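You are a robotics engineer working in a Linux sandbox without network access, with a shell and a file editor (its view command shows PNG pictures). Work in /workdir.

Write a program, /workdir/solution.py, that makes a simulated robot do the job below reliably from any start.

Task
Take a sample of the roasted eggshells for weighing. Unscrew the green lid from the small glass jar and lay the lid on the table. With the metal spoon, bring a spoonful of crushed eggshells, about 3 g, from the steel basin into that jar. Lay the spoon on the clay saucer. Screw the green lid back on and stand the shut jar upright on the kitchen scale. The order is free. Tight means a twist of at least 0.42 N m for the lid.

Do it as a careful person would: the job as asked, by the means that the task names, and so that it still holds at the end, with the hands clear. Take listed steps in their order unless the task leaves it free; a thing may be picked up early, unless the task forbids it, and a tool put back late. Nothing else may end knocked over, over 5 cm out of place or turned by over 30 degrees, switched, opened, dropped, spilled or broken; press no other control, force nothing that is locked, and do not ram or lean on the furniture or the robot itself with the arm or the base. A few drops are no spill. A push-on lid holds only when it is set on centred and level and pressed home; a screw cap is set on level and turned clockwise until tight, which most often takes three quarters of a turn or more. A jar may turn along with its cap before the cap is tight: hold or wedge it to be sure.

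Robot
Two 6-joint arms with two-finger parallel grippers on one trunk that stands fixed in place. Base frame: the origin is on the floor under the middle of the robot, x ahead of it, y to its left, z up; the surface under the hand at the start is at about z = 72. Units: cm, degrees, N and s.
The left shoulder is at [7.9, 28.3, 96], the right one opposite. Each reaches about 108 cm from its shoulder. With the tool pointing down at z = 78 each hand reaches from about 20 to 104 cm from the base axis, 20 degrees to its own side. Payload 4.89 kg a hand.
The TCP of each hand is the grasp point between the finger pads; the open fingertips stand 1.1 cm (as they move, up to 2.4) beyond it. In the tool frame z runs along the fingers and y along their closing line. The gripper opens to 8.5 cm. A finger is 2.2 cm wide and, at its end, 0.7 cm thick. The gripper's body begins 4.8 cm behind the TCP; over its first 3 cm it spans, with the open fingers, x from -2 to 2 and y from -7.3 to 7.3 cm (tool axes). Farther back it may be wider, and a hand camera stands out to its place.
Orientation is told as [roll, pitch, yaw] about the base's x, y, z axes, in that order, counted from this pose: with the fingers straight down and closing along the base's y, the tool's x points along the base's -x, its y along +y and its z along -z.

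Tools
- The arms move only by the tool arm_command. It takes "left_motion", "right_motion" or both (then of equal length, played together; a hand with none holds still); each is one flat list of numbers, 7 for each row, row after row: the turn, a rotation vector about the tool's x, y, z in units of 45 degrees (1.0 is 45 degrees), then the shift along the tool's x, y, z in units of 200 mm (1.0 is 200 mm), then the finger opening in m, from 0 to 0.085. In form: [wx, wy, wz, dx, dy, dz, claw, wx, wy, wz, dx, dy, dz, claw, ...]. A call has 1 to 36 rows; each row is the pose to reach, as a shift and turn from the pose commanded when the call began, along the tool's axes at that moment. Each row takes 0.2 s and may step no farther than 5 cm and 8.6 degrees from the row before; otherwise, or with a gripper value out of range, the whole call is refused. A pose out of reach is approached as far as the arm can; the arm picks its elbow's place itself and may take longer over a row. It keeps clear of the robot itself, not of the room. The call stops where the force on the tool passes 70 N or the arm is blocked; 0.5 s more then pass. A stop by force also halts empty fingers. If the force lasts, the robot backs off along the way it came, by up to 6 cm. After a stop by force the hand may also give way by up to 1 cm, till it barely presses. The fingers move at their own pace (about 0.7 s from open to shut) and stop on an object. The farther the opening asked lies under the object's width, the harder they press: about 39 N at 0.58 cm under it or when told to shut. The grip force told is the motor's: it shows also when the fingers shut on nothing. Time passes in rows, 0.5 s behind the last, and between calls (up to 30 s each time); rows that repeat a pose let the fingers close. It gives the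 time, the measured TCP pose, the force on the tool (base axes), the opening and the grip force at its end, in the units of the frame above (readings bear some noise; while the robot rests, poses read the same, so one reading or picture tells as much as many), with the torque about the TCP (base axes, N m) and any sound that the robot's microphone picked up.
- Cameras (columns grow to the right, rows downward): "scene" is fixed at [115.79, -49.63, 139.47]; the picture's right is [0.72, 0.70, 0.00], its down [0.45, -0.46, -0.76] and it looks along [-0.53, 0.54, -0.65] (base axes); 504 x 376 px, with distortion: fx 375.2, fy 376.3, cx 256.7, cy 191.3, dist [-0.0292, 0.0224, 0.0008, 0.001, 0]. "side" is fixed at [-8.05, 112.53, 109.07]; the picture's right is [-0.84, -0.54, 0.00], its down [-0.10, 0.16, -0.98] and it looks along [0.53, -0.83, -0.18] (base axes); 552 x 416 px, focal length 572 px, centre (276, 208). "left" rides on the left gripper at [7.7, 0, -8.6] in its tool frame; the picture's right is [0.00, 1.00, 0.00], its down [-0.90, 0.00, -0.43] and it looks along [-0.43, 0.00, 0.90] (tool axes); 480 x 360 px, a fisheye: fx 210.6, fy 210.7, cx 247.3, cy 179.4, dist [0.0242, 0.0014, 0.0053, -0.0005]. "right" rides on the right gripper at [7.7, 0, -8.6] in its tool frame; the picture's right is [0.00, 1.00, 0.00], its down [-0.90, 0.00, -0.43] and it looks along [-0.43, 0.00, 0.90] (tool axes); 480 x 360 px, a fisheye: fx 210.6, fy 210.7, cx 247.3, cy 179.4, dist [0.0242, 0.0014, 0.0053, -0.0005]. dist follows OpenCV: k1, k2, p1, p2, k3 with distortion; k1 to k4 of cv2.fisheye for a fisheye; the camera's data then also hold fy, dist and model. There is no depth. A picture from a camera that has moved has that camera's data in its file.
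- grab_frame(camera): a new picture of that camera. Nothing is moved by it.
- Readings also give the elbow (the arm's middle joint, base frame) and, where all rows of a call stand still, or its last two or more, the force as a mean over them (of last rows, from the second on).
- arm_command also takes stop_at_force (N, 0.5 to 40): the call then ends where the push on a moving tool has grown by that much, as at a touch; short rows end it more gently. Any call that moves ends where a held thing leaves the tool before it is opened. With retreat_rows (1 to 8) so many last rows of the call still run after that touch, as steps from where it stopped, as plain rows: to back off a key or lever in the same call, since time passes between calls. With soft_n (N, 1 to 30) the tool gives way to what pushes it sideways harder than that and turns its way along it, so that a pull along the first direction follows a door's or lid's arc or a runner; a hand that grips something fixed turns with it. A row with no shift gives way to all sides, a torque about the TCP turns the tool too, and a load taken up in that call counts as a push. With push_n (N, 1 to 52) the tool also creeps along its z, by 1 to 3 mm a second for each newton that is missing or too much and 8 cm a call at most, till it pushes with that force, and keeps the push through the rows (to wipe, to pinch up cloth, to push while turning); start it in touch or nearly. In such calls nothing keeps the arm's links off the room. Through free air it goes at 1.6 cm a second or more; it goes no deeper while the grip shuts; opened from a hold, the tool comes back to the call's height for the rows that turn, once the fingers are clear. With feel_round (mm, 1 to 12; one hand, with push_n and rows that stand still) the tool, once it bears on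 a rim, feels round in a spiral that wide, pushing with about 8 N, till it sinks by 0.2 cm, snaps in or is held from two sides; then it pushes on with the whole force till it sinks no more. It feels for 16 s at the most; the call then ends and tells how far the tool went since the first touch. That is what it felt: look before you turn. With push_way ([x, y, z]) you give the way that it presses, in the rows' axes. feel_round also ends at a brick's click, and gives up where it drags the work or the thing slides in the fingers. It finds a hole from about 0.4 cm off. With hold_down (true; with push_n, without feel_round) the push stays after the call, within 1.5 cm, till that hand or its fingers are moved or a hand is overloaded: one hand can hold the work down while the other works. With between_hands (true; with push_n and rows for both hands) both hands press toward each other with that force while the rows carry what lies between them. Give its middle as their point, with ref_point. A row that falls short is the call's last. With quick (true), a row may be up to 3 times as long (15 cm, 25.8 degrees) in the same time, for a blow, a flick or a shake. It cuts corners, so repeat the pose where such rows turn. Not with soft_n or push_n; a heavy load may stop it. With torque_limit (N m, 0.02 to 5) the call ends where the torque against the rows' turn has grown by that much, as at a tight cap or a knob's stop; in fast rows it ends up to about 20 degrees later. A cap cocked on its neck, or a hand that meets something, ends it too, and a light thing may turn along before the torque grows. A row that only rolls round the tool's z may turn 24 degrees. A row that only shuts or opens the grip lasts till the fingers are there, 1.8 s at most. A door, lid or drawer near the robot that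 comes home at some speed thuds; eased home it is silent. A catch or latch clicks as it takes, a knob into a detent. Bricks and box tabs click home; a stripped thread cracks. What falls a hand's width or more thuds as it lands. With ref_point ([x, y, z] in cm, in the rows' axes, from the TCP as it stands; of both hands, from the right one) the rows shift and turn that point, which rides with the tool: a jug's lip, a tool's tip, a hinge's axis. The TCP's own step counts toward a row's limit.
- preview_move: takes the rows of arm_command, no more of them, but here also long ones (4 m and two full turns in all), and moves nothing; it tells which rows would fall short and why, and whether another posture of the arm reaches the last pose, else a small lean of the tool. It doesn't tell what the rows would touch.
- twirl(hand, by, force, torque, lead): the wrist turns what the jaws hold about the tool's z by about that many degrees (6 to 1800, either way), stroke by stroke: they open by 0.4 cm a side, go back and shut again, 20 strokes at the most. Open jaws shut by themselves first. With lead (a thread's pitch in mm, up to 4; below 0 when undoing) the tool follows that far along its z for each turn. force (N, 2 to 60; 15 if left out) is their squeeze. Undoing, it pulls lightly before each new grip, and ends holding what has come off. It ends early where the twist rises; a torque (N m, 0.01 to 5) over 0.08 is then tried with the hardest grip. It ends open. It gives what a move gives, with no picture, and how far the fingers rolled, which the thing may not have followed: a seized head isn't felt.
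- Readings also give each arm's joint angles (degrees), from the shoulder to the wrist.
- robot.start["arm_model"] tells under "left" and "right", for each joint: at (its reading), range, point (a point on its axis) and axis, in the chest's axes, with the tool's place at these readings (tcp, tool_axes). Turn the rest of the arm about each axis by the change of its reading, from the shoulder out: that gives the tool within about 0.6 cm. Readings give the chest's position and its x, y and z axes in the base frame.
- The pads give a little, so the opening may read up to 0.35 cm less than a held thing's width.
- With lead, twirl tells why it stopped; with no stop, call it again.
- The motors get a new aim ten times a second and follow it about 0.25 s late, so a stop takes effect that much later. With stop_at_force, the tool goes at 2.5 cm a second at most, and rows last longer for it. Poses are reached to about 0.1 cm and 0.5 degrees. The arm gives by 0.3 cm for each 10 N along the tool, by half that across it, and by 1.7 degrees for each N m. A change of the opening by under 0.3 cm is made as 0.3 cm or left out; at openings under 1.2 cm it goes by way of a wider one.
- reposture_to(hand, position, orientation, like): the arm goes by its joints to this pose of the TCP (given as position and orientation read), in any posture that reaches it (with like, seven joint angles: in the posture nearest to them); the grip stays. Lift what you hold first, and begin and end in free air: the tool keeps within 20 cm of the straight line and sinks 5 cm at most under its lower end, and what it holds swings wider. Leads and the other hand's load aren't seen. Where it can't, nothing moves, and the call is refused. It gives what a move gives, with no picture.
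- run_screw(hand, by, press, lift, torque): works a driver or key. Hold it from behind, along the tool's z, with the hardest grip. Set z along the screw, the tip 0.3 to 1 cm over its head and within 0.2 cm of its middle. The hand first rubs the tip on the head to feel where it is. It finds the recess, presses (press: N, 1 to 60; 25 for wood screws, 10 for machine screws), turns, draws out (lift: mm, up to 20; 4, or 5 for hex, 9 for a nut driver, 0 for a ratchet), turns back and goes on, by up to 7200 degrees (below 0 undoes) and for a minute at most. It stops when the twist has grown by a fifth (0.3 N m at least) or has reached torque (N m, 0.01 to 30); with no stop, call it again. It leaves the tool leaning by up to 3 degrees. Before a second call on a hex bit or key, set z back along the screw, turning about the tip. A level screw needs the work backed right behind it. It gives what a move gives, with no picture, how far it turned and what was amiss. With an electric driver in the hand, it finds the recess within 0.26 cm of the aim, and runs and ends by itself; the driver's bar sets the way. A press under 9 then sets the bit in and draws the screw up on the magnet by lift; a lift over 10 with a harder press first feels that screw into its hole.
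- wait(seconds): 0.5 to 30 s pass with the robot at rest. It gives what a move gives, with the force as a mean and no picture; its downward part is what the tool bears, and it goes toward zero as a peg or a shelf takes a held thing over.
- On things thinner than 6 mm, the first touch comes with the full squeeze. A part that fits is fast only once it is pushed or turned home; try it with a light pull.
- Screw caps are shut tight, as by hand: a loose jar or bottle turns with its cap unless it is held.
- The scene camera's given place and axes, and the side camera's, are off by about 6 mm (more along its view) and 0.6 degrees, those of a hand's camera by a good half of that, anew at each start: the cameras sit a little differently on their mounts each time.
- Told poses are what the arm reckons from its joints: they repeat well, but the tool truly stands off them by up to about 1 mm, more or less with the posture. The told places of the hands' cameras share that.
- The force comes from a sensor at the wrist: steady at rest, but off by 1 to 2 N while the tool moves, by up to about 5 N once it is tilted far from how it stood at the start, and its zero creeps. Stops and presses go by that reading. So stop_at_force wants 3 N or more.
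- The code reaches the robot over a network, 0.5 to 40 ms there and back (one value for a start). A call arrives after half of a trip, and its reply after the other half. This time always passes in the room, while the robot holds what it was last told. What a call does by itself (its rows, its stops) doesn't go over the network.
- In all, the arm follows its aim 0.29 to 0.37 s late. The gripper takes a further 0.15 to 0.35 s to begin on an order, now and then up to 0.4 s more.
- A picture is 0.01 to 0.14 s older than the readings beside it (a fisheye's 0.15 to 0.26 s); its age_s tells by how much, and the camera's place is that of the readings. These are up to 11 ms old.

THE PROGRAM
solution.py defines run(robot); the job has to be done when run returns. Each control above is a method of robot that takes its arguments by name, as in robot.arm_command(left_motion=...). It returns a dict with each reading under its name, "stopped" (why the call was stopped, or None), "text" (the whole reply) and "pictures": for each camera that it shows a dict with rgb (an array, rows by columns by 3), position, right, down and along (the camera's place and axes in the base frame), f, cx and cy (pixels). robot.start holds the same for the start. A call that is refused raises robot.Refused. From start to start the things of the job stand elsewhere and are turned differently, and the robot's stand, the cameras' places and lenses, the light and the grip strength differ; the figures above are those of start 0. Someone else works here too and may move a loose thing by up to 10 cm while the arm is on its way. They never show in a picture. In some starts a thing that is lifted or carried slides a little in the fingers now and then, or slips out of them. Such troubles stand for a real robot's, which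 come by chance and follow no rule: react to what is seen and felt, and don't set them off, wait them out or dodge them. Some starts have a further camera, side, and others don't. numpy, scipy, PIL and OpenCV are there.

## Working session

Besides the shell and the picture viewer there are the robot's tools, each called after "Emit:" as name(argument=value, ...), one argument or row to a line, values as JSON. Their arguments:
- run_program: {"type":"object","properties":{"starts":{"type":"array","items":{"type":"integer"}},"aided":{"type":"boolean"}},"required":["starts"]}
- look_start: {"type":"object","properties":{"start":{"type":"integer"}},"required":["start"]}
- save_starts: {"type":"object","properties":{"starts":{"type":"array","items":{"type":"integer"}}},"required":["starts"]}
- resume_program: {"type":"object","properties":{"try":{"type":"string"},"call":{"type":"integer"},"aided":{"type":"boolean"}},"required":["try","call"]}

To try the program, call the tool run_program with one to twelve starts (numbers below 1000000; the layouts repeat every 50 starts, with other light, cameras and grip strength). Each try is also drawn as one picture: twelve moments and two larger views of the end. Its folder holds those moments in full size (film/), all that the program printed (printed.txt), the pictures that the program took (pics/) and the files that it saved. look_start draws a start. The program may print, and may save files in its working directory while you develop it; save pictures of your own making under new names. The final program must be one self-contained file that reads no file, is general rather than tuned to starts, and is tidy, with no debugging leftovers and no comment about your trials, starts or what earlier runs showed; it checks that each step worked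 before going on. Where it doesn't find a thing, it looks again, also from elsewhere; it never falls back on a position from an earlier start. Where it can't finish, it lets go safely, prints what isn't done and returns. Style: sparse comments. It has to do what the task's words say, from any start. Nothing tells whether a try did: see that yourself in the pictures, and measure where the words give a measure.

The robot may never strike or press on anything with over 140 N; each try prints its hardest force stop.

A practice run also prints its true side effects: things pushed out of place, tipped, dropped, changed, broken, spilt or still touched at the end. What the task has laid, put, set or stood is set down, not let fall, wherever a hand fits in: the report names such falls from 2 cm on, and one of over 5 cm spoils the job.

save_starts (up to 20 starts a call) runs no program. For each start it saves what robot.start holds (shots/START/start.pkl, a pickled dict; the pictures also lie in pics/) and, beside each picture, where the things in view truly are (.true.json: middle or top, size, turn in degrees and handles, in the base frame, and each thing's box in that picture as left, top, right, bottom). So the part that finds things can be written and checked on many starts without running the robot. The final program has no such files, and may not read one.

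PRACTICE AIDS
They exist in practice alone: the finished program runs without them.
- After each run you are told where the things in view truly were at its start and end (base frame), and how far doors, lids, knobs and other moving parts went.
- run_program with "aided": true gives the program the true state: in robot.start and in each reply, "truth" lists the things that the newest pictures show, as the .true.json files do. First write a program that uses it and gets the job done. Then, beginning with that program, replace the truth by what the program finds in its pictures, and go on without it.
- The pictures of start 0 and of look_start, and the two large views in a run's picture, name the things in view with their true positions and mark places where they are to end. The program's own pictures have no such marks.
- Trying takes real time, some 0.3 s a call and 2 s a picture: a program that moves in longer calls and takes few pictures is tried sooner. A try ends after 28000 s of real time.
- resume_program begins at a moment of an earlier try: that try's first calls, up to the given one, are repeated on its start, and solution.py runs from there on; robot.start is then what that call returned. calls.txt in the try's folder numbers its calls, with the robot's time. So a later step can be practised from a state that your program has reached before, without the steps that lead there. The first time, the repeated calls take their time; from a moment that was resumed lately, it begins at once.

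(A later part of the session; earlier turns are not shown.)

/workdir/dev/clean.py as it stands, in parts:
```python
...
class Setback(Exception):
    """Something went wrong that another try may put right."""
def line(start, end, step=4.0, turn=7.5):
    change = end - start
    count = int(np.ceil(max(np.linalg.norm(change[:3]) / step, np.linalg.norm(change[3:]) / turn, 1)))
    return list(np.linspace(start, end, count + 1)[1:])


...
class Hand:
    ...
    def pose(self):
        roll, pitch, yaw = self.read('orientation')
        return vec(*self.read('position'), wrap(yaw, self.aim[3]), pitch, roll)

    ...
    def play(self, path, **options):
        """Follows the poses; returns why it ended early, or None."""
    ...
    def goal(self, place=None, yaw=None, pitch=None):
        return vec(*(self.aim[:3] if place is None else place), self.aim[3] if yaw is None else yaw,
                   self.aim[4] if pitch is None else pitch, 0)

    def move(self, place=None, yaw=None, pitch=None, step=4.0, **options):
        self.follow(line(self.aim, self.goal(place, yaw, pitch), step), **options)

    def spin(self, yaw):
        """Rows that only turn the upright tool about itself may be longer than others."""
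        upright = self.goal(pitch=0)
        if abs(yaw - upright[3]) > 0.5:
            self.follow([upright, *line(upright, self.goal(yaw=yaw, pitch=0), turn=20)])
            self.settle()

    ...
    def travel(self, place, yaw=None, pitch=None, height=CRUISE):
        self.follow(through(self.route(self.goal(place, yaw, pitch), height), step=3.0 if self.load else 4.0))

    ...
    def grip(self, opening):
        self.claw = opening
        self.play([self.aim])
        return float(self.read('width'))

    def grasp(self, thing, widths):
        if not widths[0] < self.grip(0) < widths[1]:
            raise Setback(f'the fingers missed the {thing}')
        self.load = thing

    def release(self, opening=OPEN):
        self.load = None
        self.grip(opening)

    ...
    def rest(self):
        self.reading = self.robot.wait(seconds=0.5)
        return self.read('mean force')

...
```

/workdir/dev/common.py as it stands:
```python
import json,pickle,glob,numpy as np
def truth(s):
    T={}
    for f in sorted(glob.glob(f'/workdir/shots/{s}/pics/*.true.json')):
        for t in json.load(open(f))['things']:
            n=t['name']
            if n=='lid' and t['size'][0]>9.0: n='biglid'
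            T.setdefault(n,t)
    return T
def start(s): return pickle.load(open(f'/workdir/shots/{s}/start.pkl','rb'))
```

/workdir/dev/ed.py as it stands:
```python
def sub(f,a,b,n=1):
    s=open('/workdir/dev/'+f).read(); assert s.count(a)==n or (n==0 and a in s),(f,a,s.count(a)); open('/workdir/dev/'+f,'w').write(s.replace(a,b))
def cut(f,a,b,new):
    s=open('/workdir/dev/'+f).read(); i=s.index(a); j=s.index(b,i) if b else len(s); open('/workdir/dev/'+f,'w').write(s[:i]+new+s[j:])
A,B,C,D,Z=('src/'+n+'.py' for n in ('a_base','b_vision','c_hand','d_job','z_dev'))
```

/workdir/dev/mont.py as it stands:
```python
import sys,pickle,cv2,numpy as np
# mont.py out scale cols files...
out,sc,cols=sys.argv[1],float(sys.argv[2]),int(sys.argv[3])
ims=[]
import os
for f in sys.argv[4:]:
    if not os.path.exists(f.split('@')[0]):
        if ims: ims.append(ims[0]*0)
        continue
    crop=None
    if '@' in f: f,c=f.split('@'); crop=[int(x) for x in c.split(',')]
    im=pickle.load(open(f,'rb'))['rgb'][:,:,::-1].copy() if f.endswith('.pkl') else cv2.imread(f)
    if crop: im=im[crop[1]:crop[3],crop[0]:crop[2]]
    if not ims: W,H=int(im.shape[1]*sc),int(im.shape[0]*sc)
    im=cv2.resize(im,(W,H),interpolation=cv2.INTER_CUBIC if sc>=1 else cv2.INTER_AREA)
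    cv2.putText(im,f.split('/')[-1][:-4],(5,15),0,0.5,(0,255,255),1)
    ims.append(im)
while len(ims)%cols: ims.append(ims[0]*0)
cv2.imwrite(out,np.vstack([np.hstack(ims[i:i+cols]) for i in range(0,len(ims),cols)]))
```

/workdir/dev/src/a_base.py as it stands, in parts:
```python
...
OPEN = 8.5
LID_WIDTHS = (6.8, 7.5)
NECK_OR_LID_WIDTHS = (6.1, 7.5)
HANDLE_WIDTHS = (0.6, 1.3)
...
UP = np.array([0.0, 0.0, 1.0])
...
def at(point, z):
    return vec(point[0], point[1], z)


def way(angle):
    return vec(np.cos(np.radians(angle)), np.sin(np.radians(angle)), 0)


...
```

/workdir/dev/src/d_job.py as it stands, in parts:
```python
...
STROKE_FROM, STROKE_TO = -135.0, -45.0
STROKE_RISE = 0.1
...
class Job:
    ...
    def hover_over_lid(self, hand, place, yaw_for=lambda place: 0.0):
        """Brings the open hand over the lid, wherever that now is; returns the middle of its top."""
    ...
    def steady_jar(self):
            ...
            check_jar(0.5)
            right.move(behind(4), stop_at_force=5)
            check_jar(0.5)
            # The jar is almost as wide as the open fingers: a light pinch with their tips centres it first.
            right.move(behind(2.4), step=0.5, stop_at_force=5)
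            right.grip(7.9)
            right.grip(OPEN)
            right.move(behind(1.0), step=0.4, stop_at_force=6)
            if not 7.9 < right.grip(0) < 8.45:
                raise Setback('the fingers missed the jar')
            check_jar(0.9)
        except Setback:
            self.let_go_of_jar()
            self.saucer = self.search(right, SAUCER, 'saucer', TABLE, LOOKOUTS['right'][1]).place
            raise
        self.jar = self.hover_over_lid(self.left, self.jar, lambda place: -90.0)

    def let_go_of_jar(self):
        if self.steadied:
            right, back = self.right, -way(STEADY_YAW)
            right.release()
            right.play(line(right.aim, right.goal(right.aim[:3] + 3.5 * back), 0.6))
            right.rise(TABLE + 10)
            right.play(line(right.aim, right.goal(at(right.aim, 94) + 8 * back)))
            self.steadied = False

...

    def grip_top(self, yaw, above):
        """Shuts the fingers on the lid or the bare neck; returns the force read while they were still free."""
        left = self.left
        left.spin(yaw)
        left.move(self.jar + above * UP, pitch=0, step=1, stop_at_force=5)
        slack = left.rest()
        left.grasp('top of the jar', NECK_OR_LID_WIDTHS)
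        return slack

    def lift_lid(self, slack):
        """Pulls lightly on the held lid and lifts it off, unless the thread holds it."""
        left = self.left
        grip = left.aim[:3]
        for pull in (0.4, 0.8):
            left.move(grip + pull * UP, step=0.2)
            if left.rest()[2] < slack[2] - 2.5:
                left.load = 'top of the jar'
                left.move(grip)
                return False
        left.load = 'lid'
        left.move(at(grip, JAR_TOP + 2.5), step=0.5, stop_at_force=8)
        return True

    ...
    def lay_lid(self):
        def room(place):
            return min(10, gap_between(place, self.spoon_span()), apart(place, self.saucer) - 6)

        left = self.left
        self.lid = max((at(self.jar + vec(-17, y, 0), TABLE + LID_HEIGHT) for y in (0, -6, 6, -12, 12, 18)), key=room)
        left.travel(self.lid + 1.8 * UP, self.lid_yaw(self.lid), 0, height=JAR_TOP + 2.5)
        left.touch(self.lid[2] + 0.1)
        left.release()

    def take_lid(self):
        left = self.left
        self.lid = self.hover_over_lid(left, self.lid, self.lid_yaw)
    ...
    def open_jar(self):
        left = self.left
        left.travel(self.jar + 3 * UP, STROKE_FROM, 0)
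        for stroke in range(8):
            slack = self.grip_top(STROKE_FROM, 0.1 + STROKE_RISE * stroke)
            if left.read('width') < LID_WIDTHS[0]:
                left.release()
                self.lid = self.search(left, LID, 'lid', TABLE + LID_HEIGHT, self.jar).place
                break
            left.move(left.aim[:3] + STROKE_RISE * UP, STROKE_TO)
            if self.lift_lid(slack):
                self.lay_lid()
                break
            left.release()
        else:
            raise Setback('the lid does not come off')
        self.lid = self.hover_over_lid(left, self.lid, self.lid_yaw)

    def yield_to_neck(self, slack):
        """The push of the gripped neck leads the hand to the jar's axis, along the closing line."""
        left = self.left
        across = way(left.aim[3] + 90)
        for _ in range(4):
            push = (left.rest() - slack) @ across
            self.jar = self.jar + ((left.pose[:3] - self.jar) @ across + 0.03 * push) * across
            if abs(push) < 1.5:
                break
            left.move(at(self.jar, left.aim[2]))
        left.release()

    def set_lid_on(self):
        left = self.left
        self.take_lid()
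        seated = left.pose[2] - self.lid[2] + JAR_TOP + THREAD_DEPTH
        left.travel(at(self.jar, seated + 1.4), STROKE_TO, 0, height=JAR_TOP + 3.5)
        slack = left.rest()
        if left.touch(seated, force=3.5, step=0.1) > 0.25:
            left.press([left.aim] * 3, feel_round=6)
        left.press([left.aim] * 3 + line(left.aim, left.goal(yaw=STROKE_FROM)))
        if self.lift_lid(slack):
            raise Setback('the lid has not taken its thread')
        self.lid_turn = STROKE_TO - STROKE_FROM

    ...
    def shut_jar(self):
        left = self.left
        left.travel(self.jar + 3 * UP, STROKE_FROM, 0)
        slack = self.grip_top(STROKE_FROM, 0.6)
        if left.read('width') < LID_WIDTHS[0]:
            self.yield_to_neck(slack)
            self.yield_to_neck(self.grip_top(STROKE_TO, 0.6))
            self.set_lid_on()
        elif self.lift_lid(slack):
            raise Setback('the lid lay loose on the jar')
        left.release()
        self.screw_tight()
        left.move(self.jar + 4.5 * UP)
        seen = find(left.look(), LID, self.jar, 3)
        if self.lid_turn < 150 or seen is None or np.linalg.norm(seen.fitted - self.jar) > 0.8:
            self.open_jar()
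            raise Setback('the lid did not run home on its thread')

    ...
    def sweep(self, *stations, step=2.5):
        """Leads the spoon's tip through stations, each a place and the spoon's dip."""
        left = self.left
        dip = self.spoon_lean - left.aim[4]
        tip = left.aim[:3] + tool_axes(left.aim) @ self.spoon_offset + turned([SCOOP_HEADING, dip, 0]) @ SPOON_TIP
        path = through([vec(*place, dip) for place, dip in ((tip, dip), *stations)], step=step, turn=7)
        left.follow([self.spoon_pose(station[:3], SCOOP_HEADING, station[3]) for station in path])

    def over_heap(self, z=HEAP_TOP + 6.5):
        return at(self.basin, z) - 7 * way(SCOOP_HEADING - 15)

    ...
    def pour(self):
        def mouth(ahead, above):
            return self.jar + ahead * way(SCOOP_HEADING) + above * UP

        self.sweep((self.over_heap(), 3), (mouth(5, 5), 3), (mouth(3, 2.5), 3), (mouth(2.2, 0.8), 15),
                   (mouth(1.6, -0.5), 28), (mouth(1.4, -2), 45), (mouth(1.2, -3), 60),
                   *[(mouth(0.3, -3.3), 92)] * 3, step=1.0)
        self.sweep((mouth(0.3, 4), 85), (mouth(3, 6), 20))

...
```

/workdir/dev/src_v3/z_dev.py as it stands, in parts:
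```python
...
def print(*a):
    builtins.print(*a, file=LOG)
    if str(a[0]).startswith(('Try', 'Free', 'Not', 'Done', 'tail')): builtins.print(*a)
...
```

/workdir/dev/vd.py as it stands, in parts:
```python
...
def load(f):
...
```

View /workdir/dev/m.png

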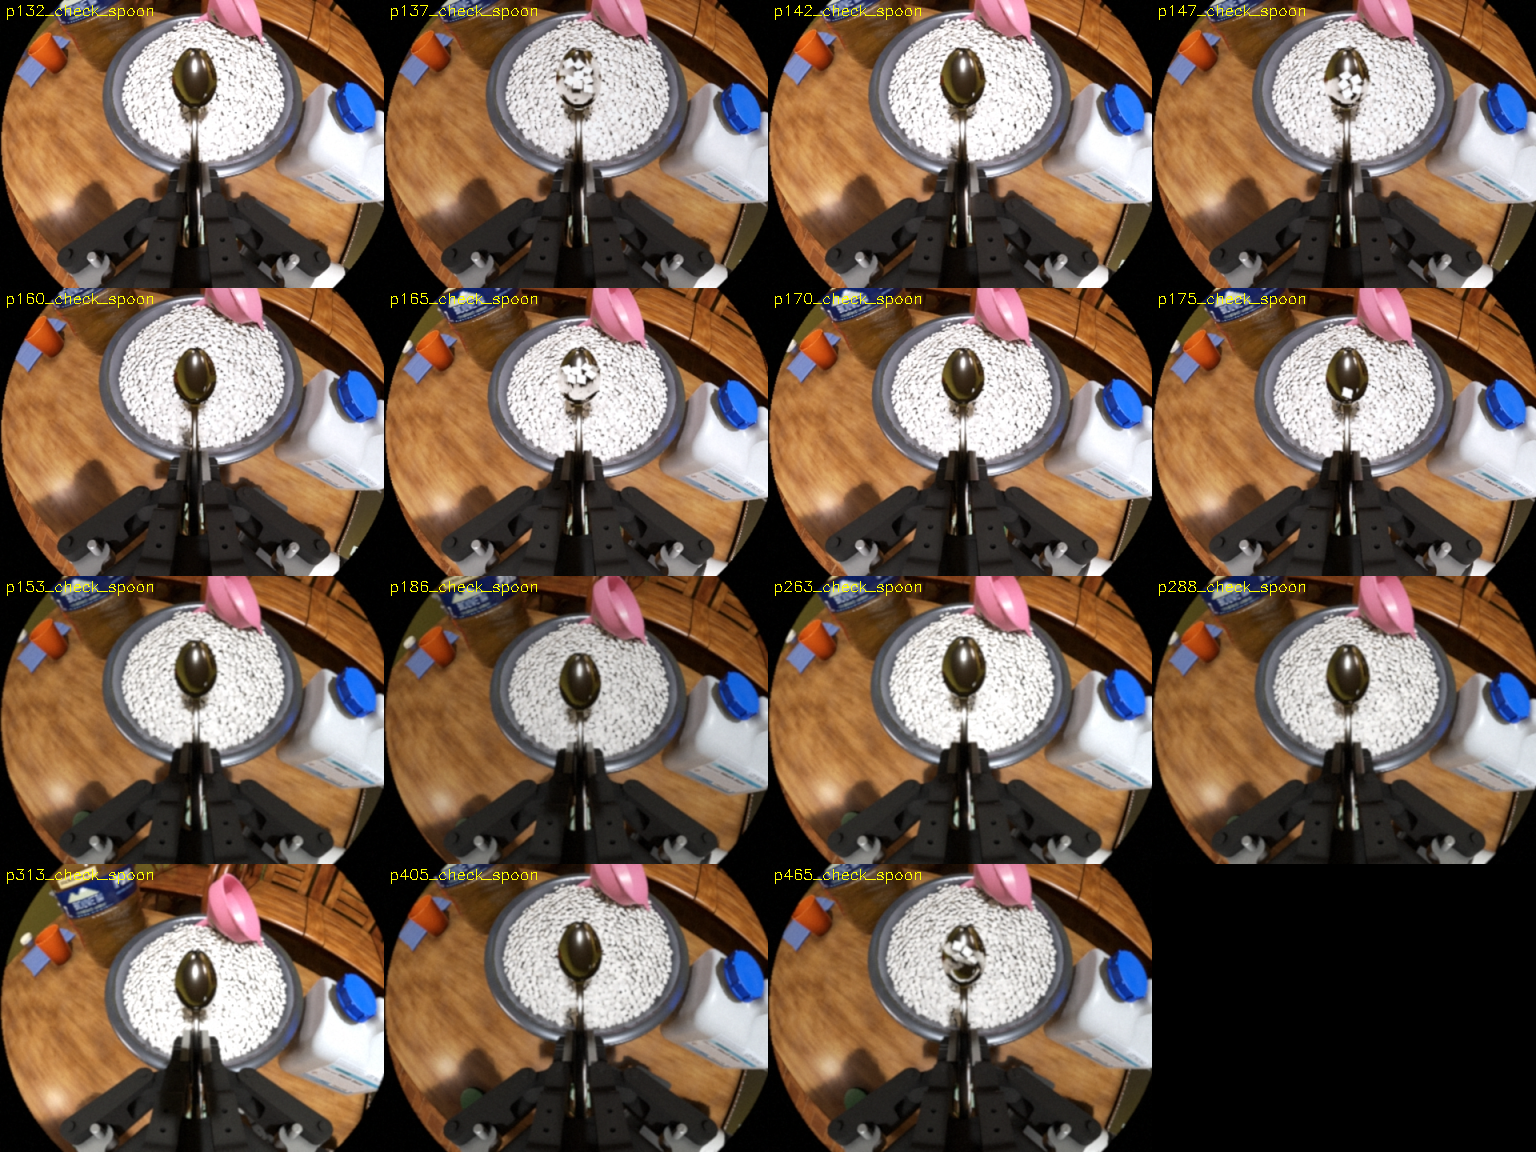

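```bash
cd /workdir/dev; cat > t2.py <<'EOF'
import glob,pickle
for d in sorted(glob.glob('../runs/01[56]_*')):
    o=[]; last=None
    for f in sorted(glob.glob(d+'/p*.pkl')):
        for t in pickle.load(open(f,'rb'))['truth'] or []:
            if t['name']=='funnel':
                k=(*t['centre'],t['yaw'],t['tilt'])
                if last is None or abs(k[3]-last[3])>=2 or abs(k[4]-last[4])>=2 or abs(k[2]-last[2])>.25: o.append(f.split('/')[-1][1:12]+':'+' '.join('%g'%x for x in k)); last=k
    print(d[8:],' | '.join(o))
EOF
python t2.py; ls ../runs/017_start30/film; python mont.py m.png 2 6 $(for f in ../runs/017_start30/film/*scene*.png; do echo $f@130,240,260,376; done | head -12)
```

```text
015_start12 004_search.:97.1 33.6 84.3 -115 52 | 151_view_sp:96.9 33.6 84.1 -111 50 | 156_view_sp:96.8 33.6 84 -109 50 | 167_look_in:96.7 33.5 83.9 -106 50
015_start14 004_search.:87.1 28.6 84.3 -115 52 | 153_view_sp:86.9 28.6 84.1 -111 50 | 159_look_in:86.8 28.5 83.9 -108 50
015_start17 004_search.:92.1 38.6 84.3 -115 52 | 216_view_sp:91.9 38.6 84.1 -111 50 | 221_view_sp:91.8 38.6 84 -109 50 | 232_look_in:91.7 38.5 83.9 -107 50
015_start18 004_search.:92.1 28.6 84.3 -115 52 | 169_view_sp:91.9 28.6 84.1 -111 50 | 174_view_sp:91.8 28.6 84 -109 50 | 185_look_in:91.7 28.5 83.8 -106 50
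015_start20 004_search.:97.1 38.6 84.3 -115 52 | 187_view_sp:96.9 38.6 84.1 -111 50 | 193_look_in:96.8 38.5 83.9 -108 50
015_start25 004_search.:92.1 33.6 84.3 -115 52 | 135_view_sp:91.9 33.6 84.1 -111 50 | 141_look_in:91.8 33.5 83.9 -108 50 | 163_view_sp:91.7 33.5 83.8 -106 50 | 187_look_in:91.6 33.5 83.8 -104 50 | 275_look_in:91.5 33.5 83.7 -102 50
015_start28 004_search.:87.1 33.6 84.3 -115 52 | 189_view_sp:86.9 33.6 84.1 -111 50 | 195_look_in:86.8 33.5 83.9 -108 50
015_start3 004_search.:92.1 33.6 84.3 -115 52 | 139_view_sp:91.9 33.6 84 -110 50 | 145_look_in:91.8 33.5 83.9 -108 50
015_start34 004_search.:87.1 38.6 84.3 -115 52 | 166_view_sp:86.9 38.6 84.1 -111 50 | 171_view_sp:86.8 38.6 83.9 -108 50 | 182_look_in:86.7 38.5 83.8 -106 50 | 204_view_sp:86.6 38.5 83.8 -104 50
015_start5 004_search.:97.1 33.6 84.3 -115 52 | 172_view_sp:96.9 33.6 84.1 -111 50 | 178_look_in:96.8 33.5 83.9 -108 50 | 204_look_in:96.7 33.5 83.8 -106 50
015_start8 004_search.:87.1 38.6 84.3 -115 52
015_start9 004_search.:97.1 28.6 84.3 -115 52 | 173_view_sp:96.9 28.6 84.1 -111 50 | 179_look_in:96.8 28.5 83.9 -108 50
016_start1 004_search.:87.1 28.6 84.3 -115 52 | 172_view_sp:86.9 28.6 84.1 -111 50 | 178_look_in:86.8 28.5 83.9 -108 50
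016_start16 013_search.:97.1 38.6 84.3 -115 52 | 243_view_sp:96.9 38.6 84.1 -111 50 | 249_look_in:96.8 38.5 83.9 -108 50 | 261_view_sp:96.7 38.5 83.9 -106 50 | 297_view_sp:96.6 38.5 83.8 -104 50 | 333_view_sp:96.6 38.5 83.7 -102 50
016_start19 004_search.:92.1 33.6 84.3 -115 52 | 137_view_sp:91.9 33.6 84.1 -111 50 | 143_look_in:91.8 33.5 83.9 -108 50
016_start22 004_search.:92.1 28.6 84.3 -115 52 | 137_view_sp:91.9 28.6 84.1 -112 51 | 143_look_in:91.8 28.5 83.9 -108 50 | 249_take_sp:91.7 28.5 83.9 -106 50
016_start26 013_search.:97.1 33.6 84.3 -115 52 | 173_view_sp:96.9 33.6 84.1 -111 50 | 179_look_in:96.8 33.5 83.9 -108 50
016_start27 004_search.:87.1 33.7 84.3 -115 52 | 158_view_sp:86.9 33.6 84 -111 50 | 164_look_in:86.8 33.6 83.9 -108 50
016_start36 004_search.:92.1 28.6 84.3 -115 52 | 166_view_sp:91.9 28.6 84.1 -111 50 | 172_look_in:91.7 28.5 83.9 -107 50 | 300_hover_o:91.7 28.5 83.8 -105 50
016_start37 004_search.:92.1 33.6 84.3 -115 52 | 137_view_sp:91.9 33.6 84.1 -111 50 | 143_look_in:91.8 33.5 83.9 -108 50
016_start58 004_search.:87.1 38.6 84.3 -115 52 | 195_view_sp:86.9 38.6 84 -111 50 | 201_look_in:86.8 38.5 83.9 -108 50
016_start68 004_search.:92.1 28.6 84.3 -115 52 | 149_view_sp:91.9 28.6 84 -111 50 | 155_look_in:91.7 28.5 83.9 -107 50
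016_start7 004_search.:92.1 33.6 84.3 -115 52 | 138_view_sp:91.9 33.6 84 -111 50 | 143_view_sp:91.8 33.6 84 -109 50 | 154_look_in:91.7 33.5 83.8 -106 50 | 254_view_sp:91.6 33.5 83.8 -104 50 | 294_look_in:91.5 33.4 83.6 -102 50
016_start71 004_search.:92.1 33.6 84.3 -115 52 | 170_view_sp:91.9 33.6 84.1 -111 50 | 176_look_in:91.8 33.5 83.9 -108 50
00_0s.png
01_23s.png
02_46s.png
03_72s.png
04_94s.png
05_122s.png
06_155s.png
07_196s.png
08_252s.png
09_313s.png
10_388s.png
11_470s.pngTraceback (most recent call last):
  File "/workdir/dev/mont.py", line 19, in <module>
    cv2.imwrite(out,np.vstack([np.hstack(ims[i:i+cols]) for i in range(0,len(ims),cols)]))
                    ~~~~~~~~~^^^^^^^^^^^^^^^^^^^^^^^^^^^^^^^^^^^^^^^^^^^^^^^^^^^^^^^^^^^^
    return _nx.concatenate(arrs, 0, dtype=dtype, casting=casting)
           ~~~~~~~~~~~~~~~^^^^^^^^^^^^^^^^^^^^^^^^^^^^^^^^^^^^^^^
ValueError: need at least one array to concatenate
```

```bash
cd /workdir/dev; rm -rf src_v4; cp -r src src_v4; python - <<'EOF'
from ed import *
sub(A,"LID_WIDTHS = (6.8, 7.5)\nNECK","JAR_WIDTHS = (7.9, 8.45)\nLID_WIDTHS = (6.8, 7.5)\nNECK")
sub(D,'''            if not 7.9 < right.grip(0) < 8.45:
                raise Setback('the fingers missed the jar')
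''','''            right.grasp('side of the jar', JAR_WIDTHS)
''')
sub(D,'''        self.jar = self.hover_over_lid(self.left, self.jar, lambda place: -90.0)

''','''
    def check_hold(self):
        if self.left.reading['right_width'] < JAR_WIDTHS[0] - 0.5:
            raise Setback('the right hand has lost the jar')

''')
sub(D,'''            right.release()
            right.play(line(right.aim, right.goal(right.aim[:3] + 3.5''','''            right.release()
            right.aim = right.pose
            right.play(line(right.aim, right.goal(right.aim[:3] + 3.5''')
cut(D,"    def grip_top(self","    def lift_lid(",'''    def grip_top(self, yaw, above):
        """Shuts the fingers on the lid or the bare neck; returns the force read while they were still free."""
        left, across = self.left, way(yaw + 90)
        self.check_hold()
        left.spin(yaw)
        left.move(self.jar + above * UP, pitch=0, step=1, stop_at_force=5)
        slack = left.rest()
        left.grasp('top of the jar', NECK_OR_LID_WIDTHS)
        # The push along the closing line leads the hand to the jar's axis.
        for _ in range(4):
            push = (left.rest() - slack) @ across
            self.jar = self.jar + ((left.pose[:3] - self.jar) @ across + 0.03 * push) * across
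            if abs(push) < 1.5:
                break
            left.move(at(self.jar, left.aim[2]))
        return slack

''')
sub(D,"slack[2] - 2.5:","slack[2] - 4:")
sub(D,'''        left.travel(self.jar + 3 * UP, STROKE_FROM, 0)
        for stroke in range(8):
''','''        left.travel(self.jar + 3 * UP, STROKE_TO, 0)
        self.grip_top(STROKE_TO, 0.1)
        left.release()
        for stroke in range(8):
''')
sub(D,'''            left.move(left.aim[:3] + STROKE_RISE * UP, STROKE_TO)
''','''            left.play(line(left.aim, left.goal(left.aim[:3] + STROKE_RISE * UP, STROKE_TO)),
                      torque_limit=0.3 if stroke > 1 else 2.0)
''')
cut(D,"    def yield_to_neck(","    def set_lid_on(","")
sub(D,'''            self.yield_to_neck(slack)
            self.yield_to_neck(self.grip_top(STROKE_TO, 0.6))
''','''            left.release()
            self.grip_top(STROKE_TO, 0.6)
            left.release()
''')
sub(D,'''        self.sweep((self.over_heap(), 3), (mouth(5, 5), 3)''','''        self.check_hold()
        self.sweep((self.over_heap(), 3), (mouth(5, 5), 3)''')
sub(D,"tries=5","tries=7")
EOF
grep -n "right_width\|_width\|def arm_command" mock.py | head; sed -n 1,200p mock.py | head -90
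```

```text
17:            d.update({h+'_position':s.P[h].round(2).tolist(),h+'_orientation':np.round([r,p,y],1).tolist(),h+'_contact_force':[0,0,s.F],h+'_mean force':[0,0,s.F],h+'_wrist_torque':[0,0,s.Tz],h+'_width':s.W[h],h+'_finger_force':0})
29:    def arm_command(s,stop_at_force=None,torque_limit=None,push_n=None,feel_round=None,**kw):
import sys,types,numpy as np
from scipy.spatial.transform import Rotation as Rot
sys.path.insert(0,'/workdir'); import solution as S
from solution import vec,at,way,apart,tool_axes,turned,UP
from common import truth,start
class Refused(Exception): pass
class Mock:
    mock=True; Refused=Refused
    def __init__(s,n,fail=0.0):
        s.start=start(n); T=truth(n); s.t=0; s.n=0; s.rng=np.random.default_rng(n); s.fail=fail; s.pics=0
        s.P={h:vec(*s.start[h+'_position']) for h in('left','right')}; s.R={h:tool_axes(np.zeros(6)) for h in s.P}; s.W={h:8.5 for h in s.P}; s.held={h:None for h in s.P}
        s.jar=at(T['sample jar']['centre'],83.1); s.lid=None; s.thread=270; s.syaw=T['spoon']['yaw']; s.spoon=at(T['spoon']['centre'],72)-3*way(s.syaw); s.T=T; s.Tz=0; s.F=0
    def rd(s,stopped=None):
        d={'stopped':stopped,'text':'','time':round(s.t,1)}
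        for h in s.P:
            y,p,r=Rot.from_matrix(s.R[h]*[-1,1,-1]).as_euler('ZYX',degrees=True)
            d.update({h+'_position':s.P[h].round(2).tolist(),h+'_orientation':np.round([r,p,y],1).tolist(),h+'_contact_force':[0,0,s.F],h+'_mean force':[0,0,s.F],h+'_wrist_torque':[0,0,s.Tz],h+'_width':s.W[h],h+'_finger_force':0})
        return d
    def wait(s,seconds): s.t+=seconds; return s.rd()
    def grab_frame(s,camera): s.pics+=1; return dict(s.rd(),pictures={camera:dict(s.start['pictures'][camera],position=s.P[camera]+s.R[camera]@[7.7,0,-8.6])})
    def preview_move(s,**kw):
        rows=np.reshape(list(kw.values())[0],(-1,7)); assert len(rows)<=36,len(rows); return {'text':'ok'}
    def floor(s,h):
        p=s.P[h]; k=s.held[h]
        if k=='jar': return 83.2+1.8*(apart(p,s.T['kitchen scale']['centre'])<10)
        if k=='lid': return 83.7 if apart(p,s.jar)<1 else 73.6
        if k=='spoon': return 75.5 if apart(p,s.T['plant saucer']['centre'])<8 else 74.5
        return 75.6 if s.W[h]<0.5 else 74.5 if s.W[h]<3 else 73.1
    def arm_command(s,stop_at_force=None,torque_limit=None,push_n=None,feel_round=None,**kw):
        (k,rows),=kw.items(); h=k[:-7]; rows=np.reshape(rows,(-1,7)); assert 1<=len(rows)<=36
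        P0,R0=s.P[h].copy(),s.R[h].copy(); s.t+=.5
        for r in rows:
            P=P0+R0@r[3:6]*20; R=R0@Rot.from_rotvec(r[:3]*np.pi/4).as_matrix(); w=np.degrees(Rot.from_matrix(s.R[h].T@R).as_rotvec()); d=np.linalg.norm(P-s.P[h])
            assert d<=5 and 0<=r[6]<=0.085,(d,r)
            assert np.linalg.norm(w)<=8.6 or (np.linalg.norm(w)<=24 and d<1e-3 and np.hypot(*w[:2])<.01),(w,d)
            s.t+=max(.2,d/2.5 if stop_at_force else 0)
            if s.rng.random()<s.fail: return s.rd('blocked')
            if stop_at_force and P[2]<s.floor(h)-1e-6 and P[2]<s.P[h][2]: s.P[h]=at(P,s.floor(h)); return s.rd('touch')
            s.P[h],s.R[h]=P,R; c=r[6]*100; k=s.held[h]
            if k=='lid' and s.lid is not None and apart(P,s.jar)<1 and s.P[h][2]<84.2 and P[2]>P0[2]: s.held[h]=k='screwed'; s.lid=None; s.thread=90
            if k=='screwed':
                s.thread+=w[2]; s.Tz=max(0,(s.thread-260)*.04); s.F=-6*(P[2]>83.55)
                if s.thread<0: s.held[h]='lid'; s.F=0; s.thread=0
                elif torque_limit and s.Tz>torque_limit: return s.rd('torque')
            if k and c>s.W[h]:
                if k=='jar': s.jar=P-.1*UP
                if k=='lid': s.lid=None if apart(P,s.jar)<1 else at(P,73.5)
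                if k=='spoon': s.spoon=at(P+R@s.so,72); s.syaw=S.bearing(R@s.sd)
                s.held[h]=k=None; s.Tz=s.F=0
            if not k:
                s.W[h]=c
                if c<8.2 and apart(P,s.jar)<3 and P[2]<80: s.held[h],s.W[h]='side',8.2
                elif c<7 and s.lid is None and np.linalg.norm(P-s.jar)<1.2: s.held[h],s.W[h]='screwed' if s.held['right']=='side' else 'jar',7.1
                elif c<6 and np.linalg.norm(P-s.jar)<1.2: s.held[h],s.W[h]='neck',6.5
                elif c<7 and s.lid is not None and np.linalg.norm(P-s.lid)<1: s.held[h],s.W[h]='lid',7.1
                elif c<.9 and apart(P,s.spoon)<2.5 and P[2]<75: s.held[h],s.W[h]='spoon',.95; s.so=(s.spoon-P)@R; s.sd=way(s.syaw)@R
        return s.rd()
    def find(s,view,shape,around,reach):
        g=lambda n:at(s.T[n]['centre'],72)
        p,y={id(S.LID):(s.jar if s.lid is None else s.lid,0),id(S.SPOON):(s.spoon,s.syaw),id(S.SCALE):(g('kitchen scale'),0),id(S.BASIN):(g('steel basin'),0),id(S.SAUCER):(g('plant saucer'),0)}[id(shape)]
        if np.abs(p-around)[:2].max()>reach or abs(p[2]-around[2])>3 or s.rng.random()<s.fail*20: return None
        return S.Sighting(at(p,around[2]),y,.6,p)
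if __name__=='__main__':
    import io,contextlib
    for n in eval(sys.argv[1]):
        m=Mock(n,float(sys.argv[2])); S._find=m.find; S._held=lambda v,p:p; g=[0]
        def gs(v,p):
            who=[f.name for f in S.traceback.extract_stack()]
            r=m.rng.uniform(0,3.8) if S.JOB.scoops>g[0] else 0; g[0]=S.JOB.scoops; return r
        S._gs=gs; S._gj=lambda v,j:m.rng.choice([2.2,3])
        out=io.StringIO()
        try:
            with contextlib.redirect_stdout(out): S.run(m)
        finally: pass
        print(n,'t %.0f calls %d pics %d'%(m.t,S.SPY.n,m.pics),[l for l in out.getvalue().split('\n') if l.startswith(('Try','Free','Not','Done'))])
```

```bash
cd /workdir/dev; wc -l src/*.py; cat build.sh; cat src/a_base.py
```

```text
   76 src/a_base.py
  230 src/b_vision.py
  138 src/c_hand.py
  624 src/d_job.py
   63 src/z_dev.py
 1131 total
#!/bin/bash
cd /workdir/dev/src
cat a_base.py b_vision.py c_hand.py d_job.py > ../clean.py
if [ "$1" = dev ]; then cat ../clean.py z_dev.py > /workdir/solution.py; else cp ../clean.py /workdir/solution.py; fi
"""Spoon a 3 g sample of eggshells into the small jar, shut it and stand it on the scale.

The left hand works the lid and the spoon; the right one steadies the jar and takes it to the scale.
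Lengths are in cm and angles in degrees, in the base frame. A pose is [x, y, z, yaw, pitch, roll].
"""
from collections import namedtuple

import cv2
import numpy as np
from scipy import ndimage
from scipy.spatial.transform import Rotation

TABLE = 72.0
JAR_HEIGHT = 11.1
JAR_TOP = TABLE + JAR_HEIGHT
LID_HEIGHT = 1.5
SCALE_HEIGHT = 1.8
HEAP_TOP, HEAP_SLOPE = TABLE + 14.85, 0.425
CRUISE = JAR_TOP + 5
LOW = TABLE + 6.5

CAMERA = np.array([7.7, 0.0, -8.6])  # in the tool's frame
OPEN = 8.5
JAR_WIDTHS = (7.9, 8.45)
LID_WIDTHS = (6.8, 7.5)
NECK_OR_LID_WIDTHS = (6.1, 7.5)
HANDLE_WIDTHS = (0.6, 1.3)
SPOON_LEAN = 30.0
SPOON_TIP = np.array([12.45, 0.0, 1.25])
SCOOP_HEADING = 30.0

FLAKE = 0.375  # g
LEAST_SAMPLE, SAMPLE, MOST_SAMPLE = 2.6, 3.0, 3.45  # g
TIGHT = 0.7  # N m

UP = np.array([0.0, 0.0, 1.0])


def vec(*values):
    return np.array(values, float)


def at(point, z):
    return vec(point[0], point[1], z)


def way(angle):
    return vec(np.cos(np.radians(angle)), np.sin(np.radians(angle)), 0)


def bearing(vector):
    return np.degrees(np.arctan2(vector[1], vector[0]))


def apart(a, b):
    return np.hypot(a[0] - b[0], a[1] - b[1])


def gap_between(first, second):
    """The least level distance between two points or segments."""
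    a, b = (np.linspace(ends[0], ends[-1], 30)[:, :2] for ends in map(np.atleast_2d, (first, second)))
    return np.linalg.norm(a[:, None] - b, axis=-1).min()


def wrap(angle, about=0.0):
    return (angle - about + 180) % 360 - 180 + about


def turned(angles):
    return Rotation.from_euler('ZYX', angles, degrees=True).as_matrix()


def tool_axes(pose):
    return turned(pose[3:]) * [-1, 1, -1]
```

```bash
cd /workdir/dev; cat src/c_hand.py
```

```text
# ---------------------------------------------------------------- moving

class Setback(Exception):
    """Something went wrong that another try may put right."""


def line(start, end, step=4.0, turn=7.5):
    change = end - start
    count = int(np.ceil(max(np.linalg.norm(change[:3]) / step, np.linalg.norm(change[3:]) / turn, 1)))
    return list(np.linspace(start, end, count + 1)[1:])


def through(poses, **limits):
    return [pose for start, end in zip(poses, poses[1:]) for pose in line(start, end, **limits)]


class Hand:
    def __init__(self, robot, name):
        self.robot, self.name, self.reading = robot, name, robot.start
        self.aim = np.zeros(6)
        self.aim = self.pose
        self.claw = OPEN
        self.load = None
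        self.camera_shift = None

    def read(self, key):
        return np.asarray(self.reading[f'{self.name}_{key}'], float)

    @property
    def pose(self):
        roll, pitch, yaw = self.read('orientation')
        return vec(*self.read('position'), wrap(yaw, self.aim[3]), pitch, roll)

    def miss(self, poses):
        change = poses - self.pose
        return np.linalg.norm(change[..., :3], axis=-1) + 0.15 * np.linalg.norm(wrap(change[..., 3:]), axis=-1)

    def rows(self, path):
        axes, rows = tool_axes(self.aim), []
        for pose in path:
            turn = Rotation.from_matrix(axes.T @ tool_axes(pose)).as_rotvec() / (np.pi / 4)
            rows += [*turn, *(pose[:3] - self.aim[:3]) @ axes / 20, self.claw / 100]
        return {f'{self.name}_motion': [float(value) for value in rows]}

    def play(self, path, **options):
        """Follows the poses; returns why it ended early, or None."""
        for first in range(0, len(path), 36):
            part = path[first:first + 36]
            self.reading = self.robot.arm_command(**self.rows(part), **options)
            if self.reading['stopped'] or self.miss(part[-1]) > 0.9:
                passed = np.array(through([self.aim, *part], step=0.02, turn=0.15))
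                self.aim = passed[self.miss(passed).argmin()]
                if self.miss(self.aim) > 0.4 or 'stop_at_force' not in options:
                    self.aim = self.pose
                return self.reading['stopped'] or 'it fell short'
            self.aim = part[-1]
        return None

    def follow(self, path, **options):
        reason = self.play(path, **options)
        if reason:
            raise Setback(f'the {self.name} arm stopped: {reason}')

    def goal(self, place=None, yaw=None, pitch=None):
        return vec(*(self.aim[:3] if place is None else place), self.aim[3] if yaw is None else yaw,
                   self.aim[4] if pitch is None else pitch, 0)

    def move(self, place=None, yaw=None, pitch=None, step=4.0, **options):
        self.follow(line(self.aim, self.goal(place, yaw, pitch), step), **options)

    def spin(self, yaw):
        """Rows that only turn the upright tool about itself may be longer than others."""
        upright = self.goal(pitch=0)
        if abs(yaw - upright[3]) > 0.5:
            self.follow([upright, *line(upright, self.goal(yaw=yaw, pitch=0), turn=20)])
            self.settle()

    def route(self, goal, height=CRUISE):
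        """Up to a height that clears the jar, across, and down; a short hop goes straight."""
        if apart(goal, self.aim) < 2 and np.abs(goal - self.aim)[3:].max() < 15:
            return [self.aim, goal]
        return [self.aim, *(vec(*at(end, max(end[2], height)), *end[3:]) for end in (self.aim, goal)), goal]

    def travel(self, place, yaw=None, pitch=None, height=CRUISE):
        self.follow(through(self.route(self.goal(place, yaw, pitch), height), step=3.0 if self.load else 4.0))

    def reaches(self, goal):
        path = through(self.route(goal), step=15, turn=40)
        return 'fall short' not in self.robot.preview_move(**self.rows(path))['text']

    def touch(self, expected, force=3.5, step=0.3):
        """Goes down till it meets something; returns how far over the expected height that was."""
        for _ in range(3):
            before = self.aim[2]
            self.play(line(self.aim, self.goal(at(self.aim, expected - 0.7)), step), stop_at_force=force)
            if self.aim[2] < expected + 0.3 or before - self.aim[2] < 0.15:
                break
        return self.aim[2] - expected

    def press(self, path, **options):
        """Follows the poses while pushing down lightly."""
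        self.reading = self.robot.arm_command(**self.rows(path), push_n=6, **options)
        self.aim = self.pose

    def grip(self, opening):
        self.claw = opening
        self.play([self.aim])
        return float(self.read('width'))

    def grasp(self, thing, widths):
        if not widths[0] < self.grip(0) < widths[1]:
            raise Setback(f'the fingers missed the {thing}')
        self.load = thing

    def release(self, opening=OPEN):
        self.load = None
        self.grip(opening)

    def rise(self, height=CRUISE):
        if self.aim[2] < height:
            self.play(line(self.aim, self.goal(at(self.aim, height)), 3.0))

    def rest(self):
        self.reading = self.robot.wait(seconds=0.5)
        return self.read('mean force')

    def settle(self):
        """After a move through free air the hand stands where it is aimed."""
        if self.miss(self.aim) > 0.2:
            self.aim = self.pose

    def look(self):
        self.rest()
        self.settle()
        shift = 0.0 if self.camera_shift is None else tool_axes(self.pose) @ self.camera_shift
        return View(self.robot.grab_frame(camera=self.name)['pictures'][self.name], shift)
```

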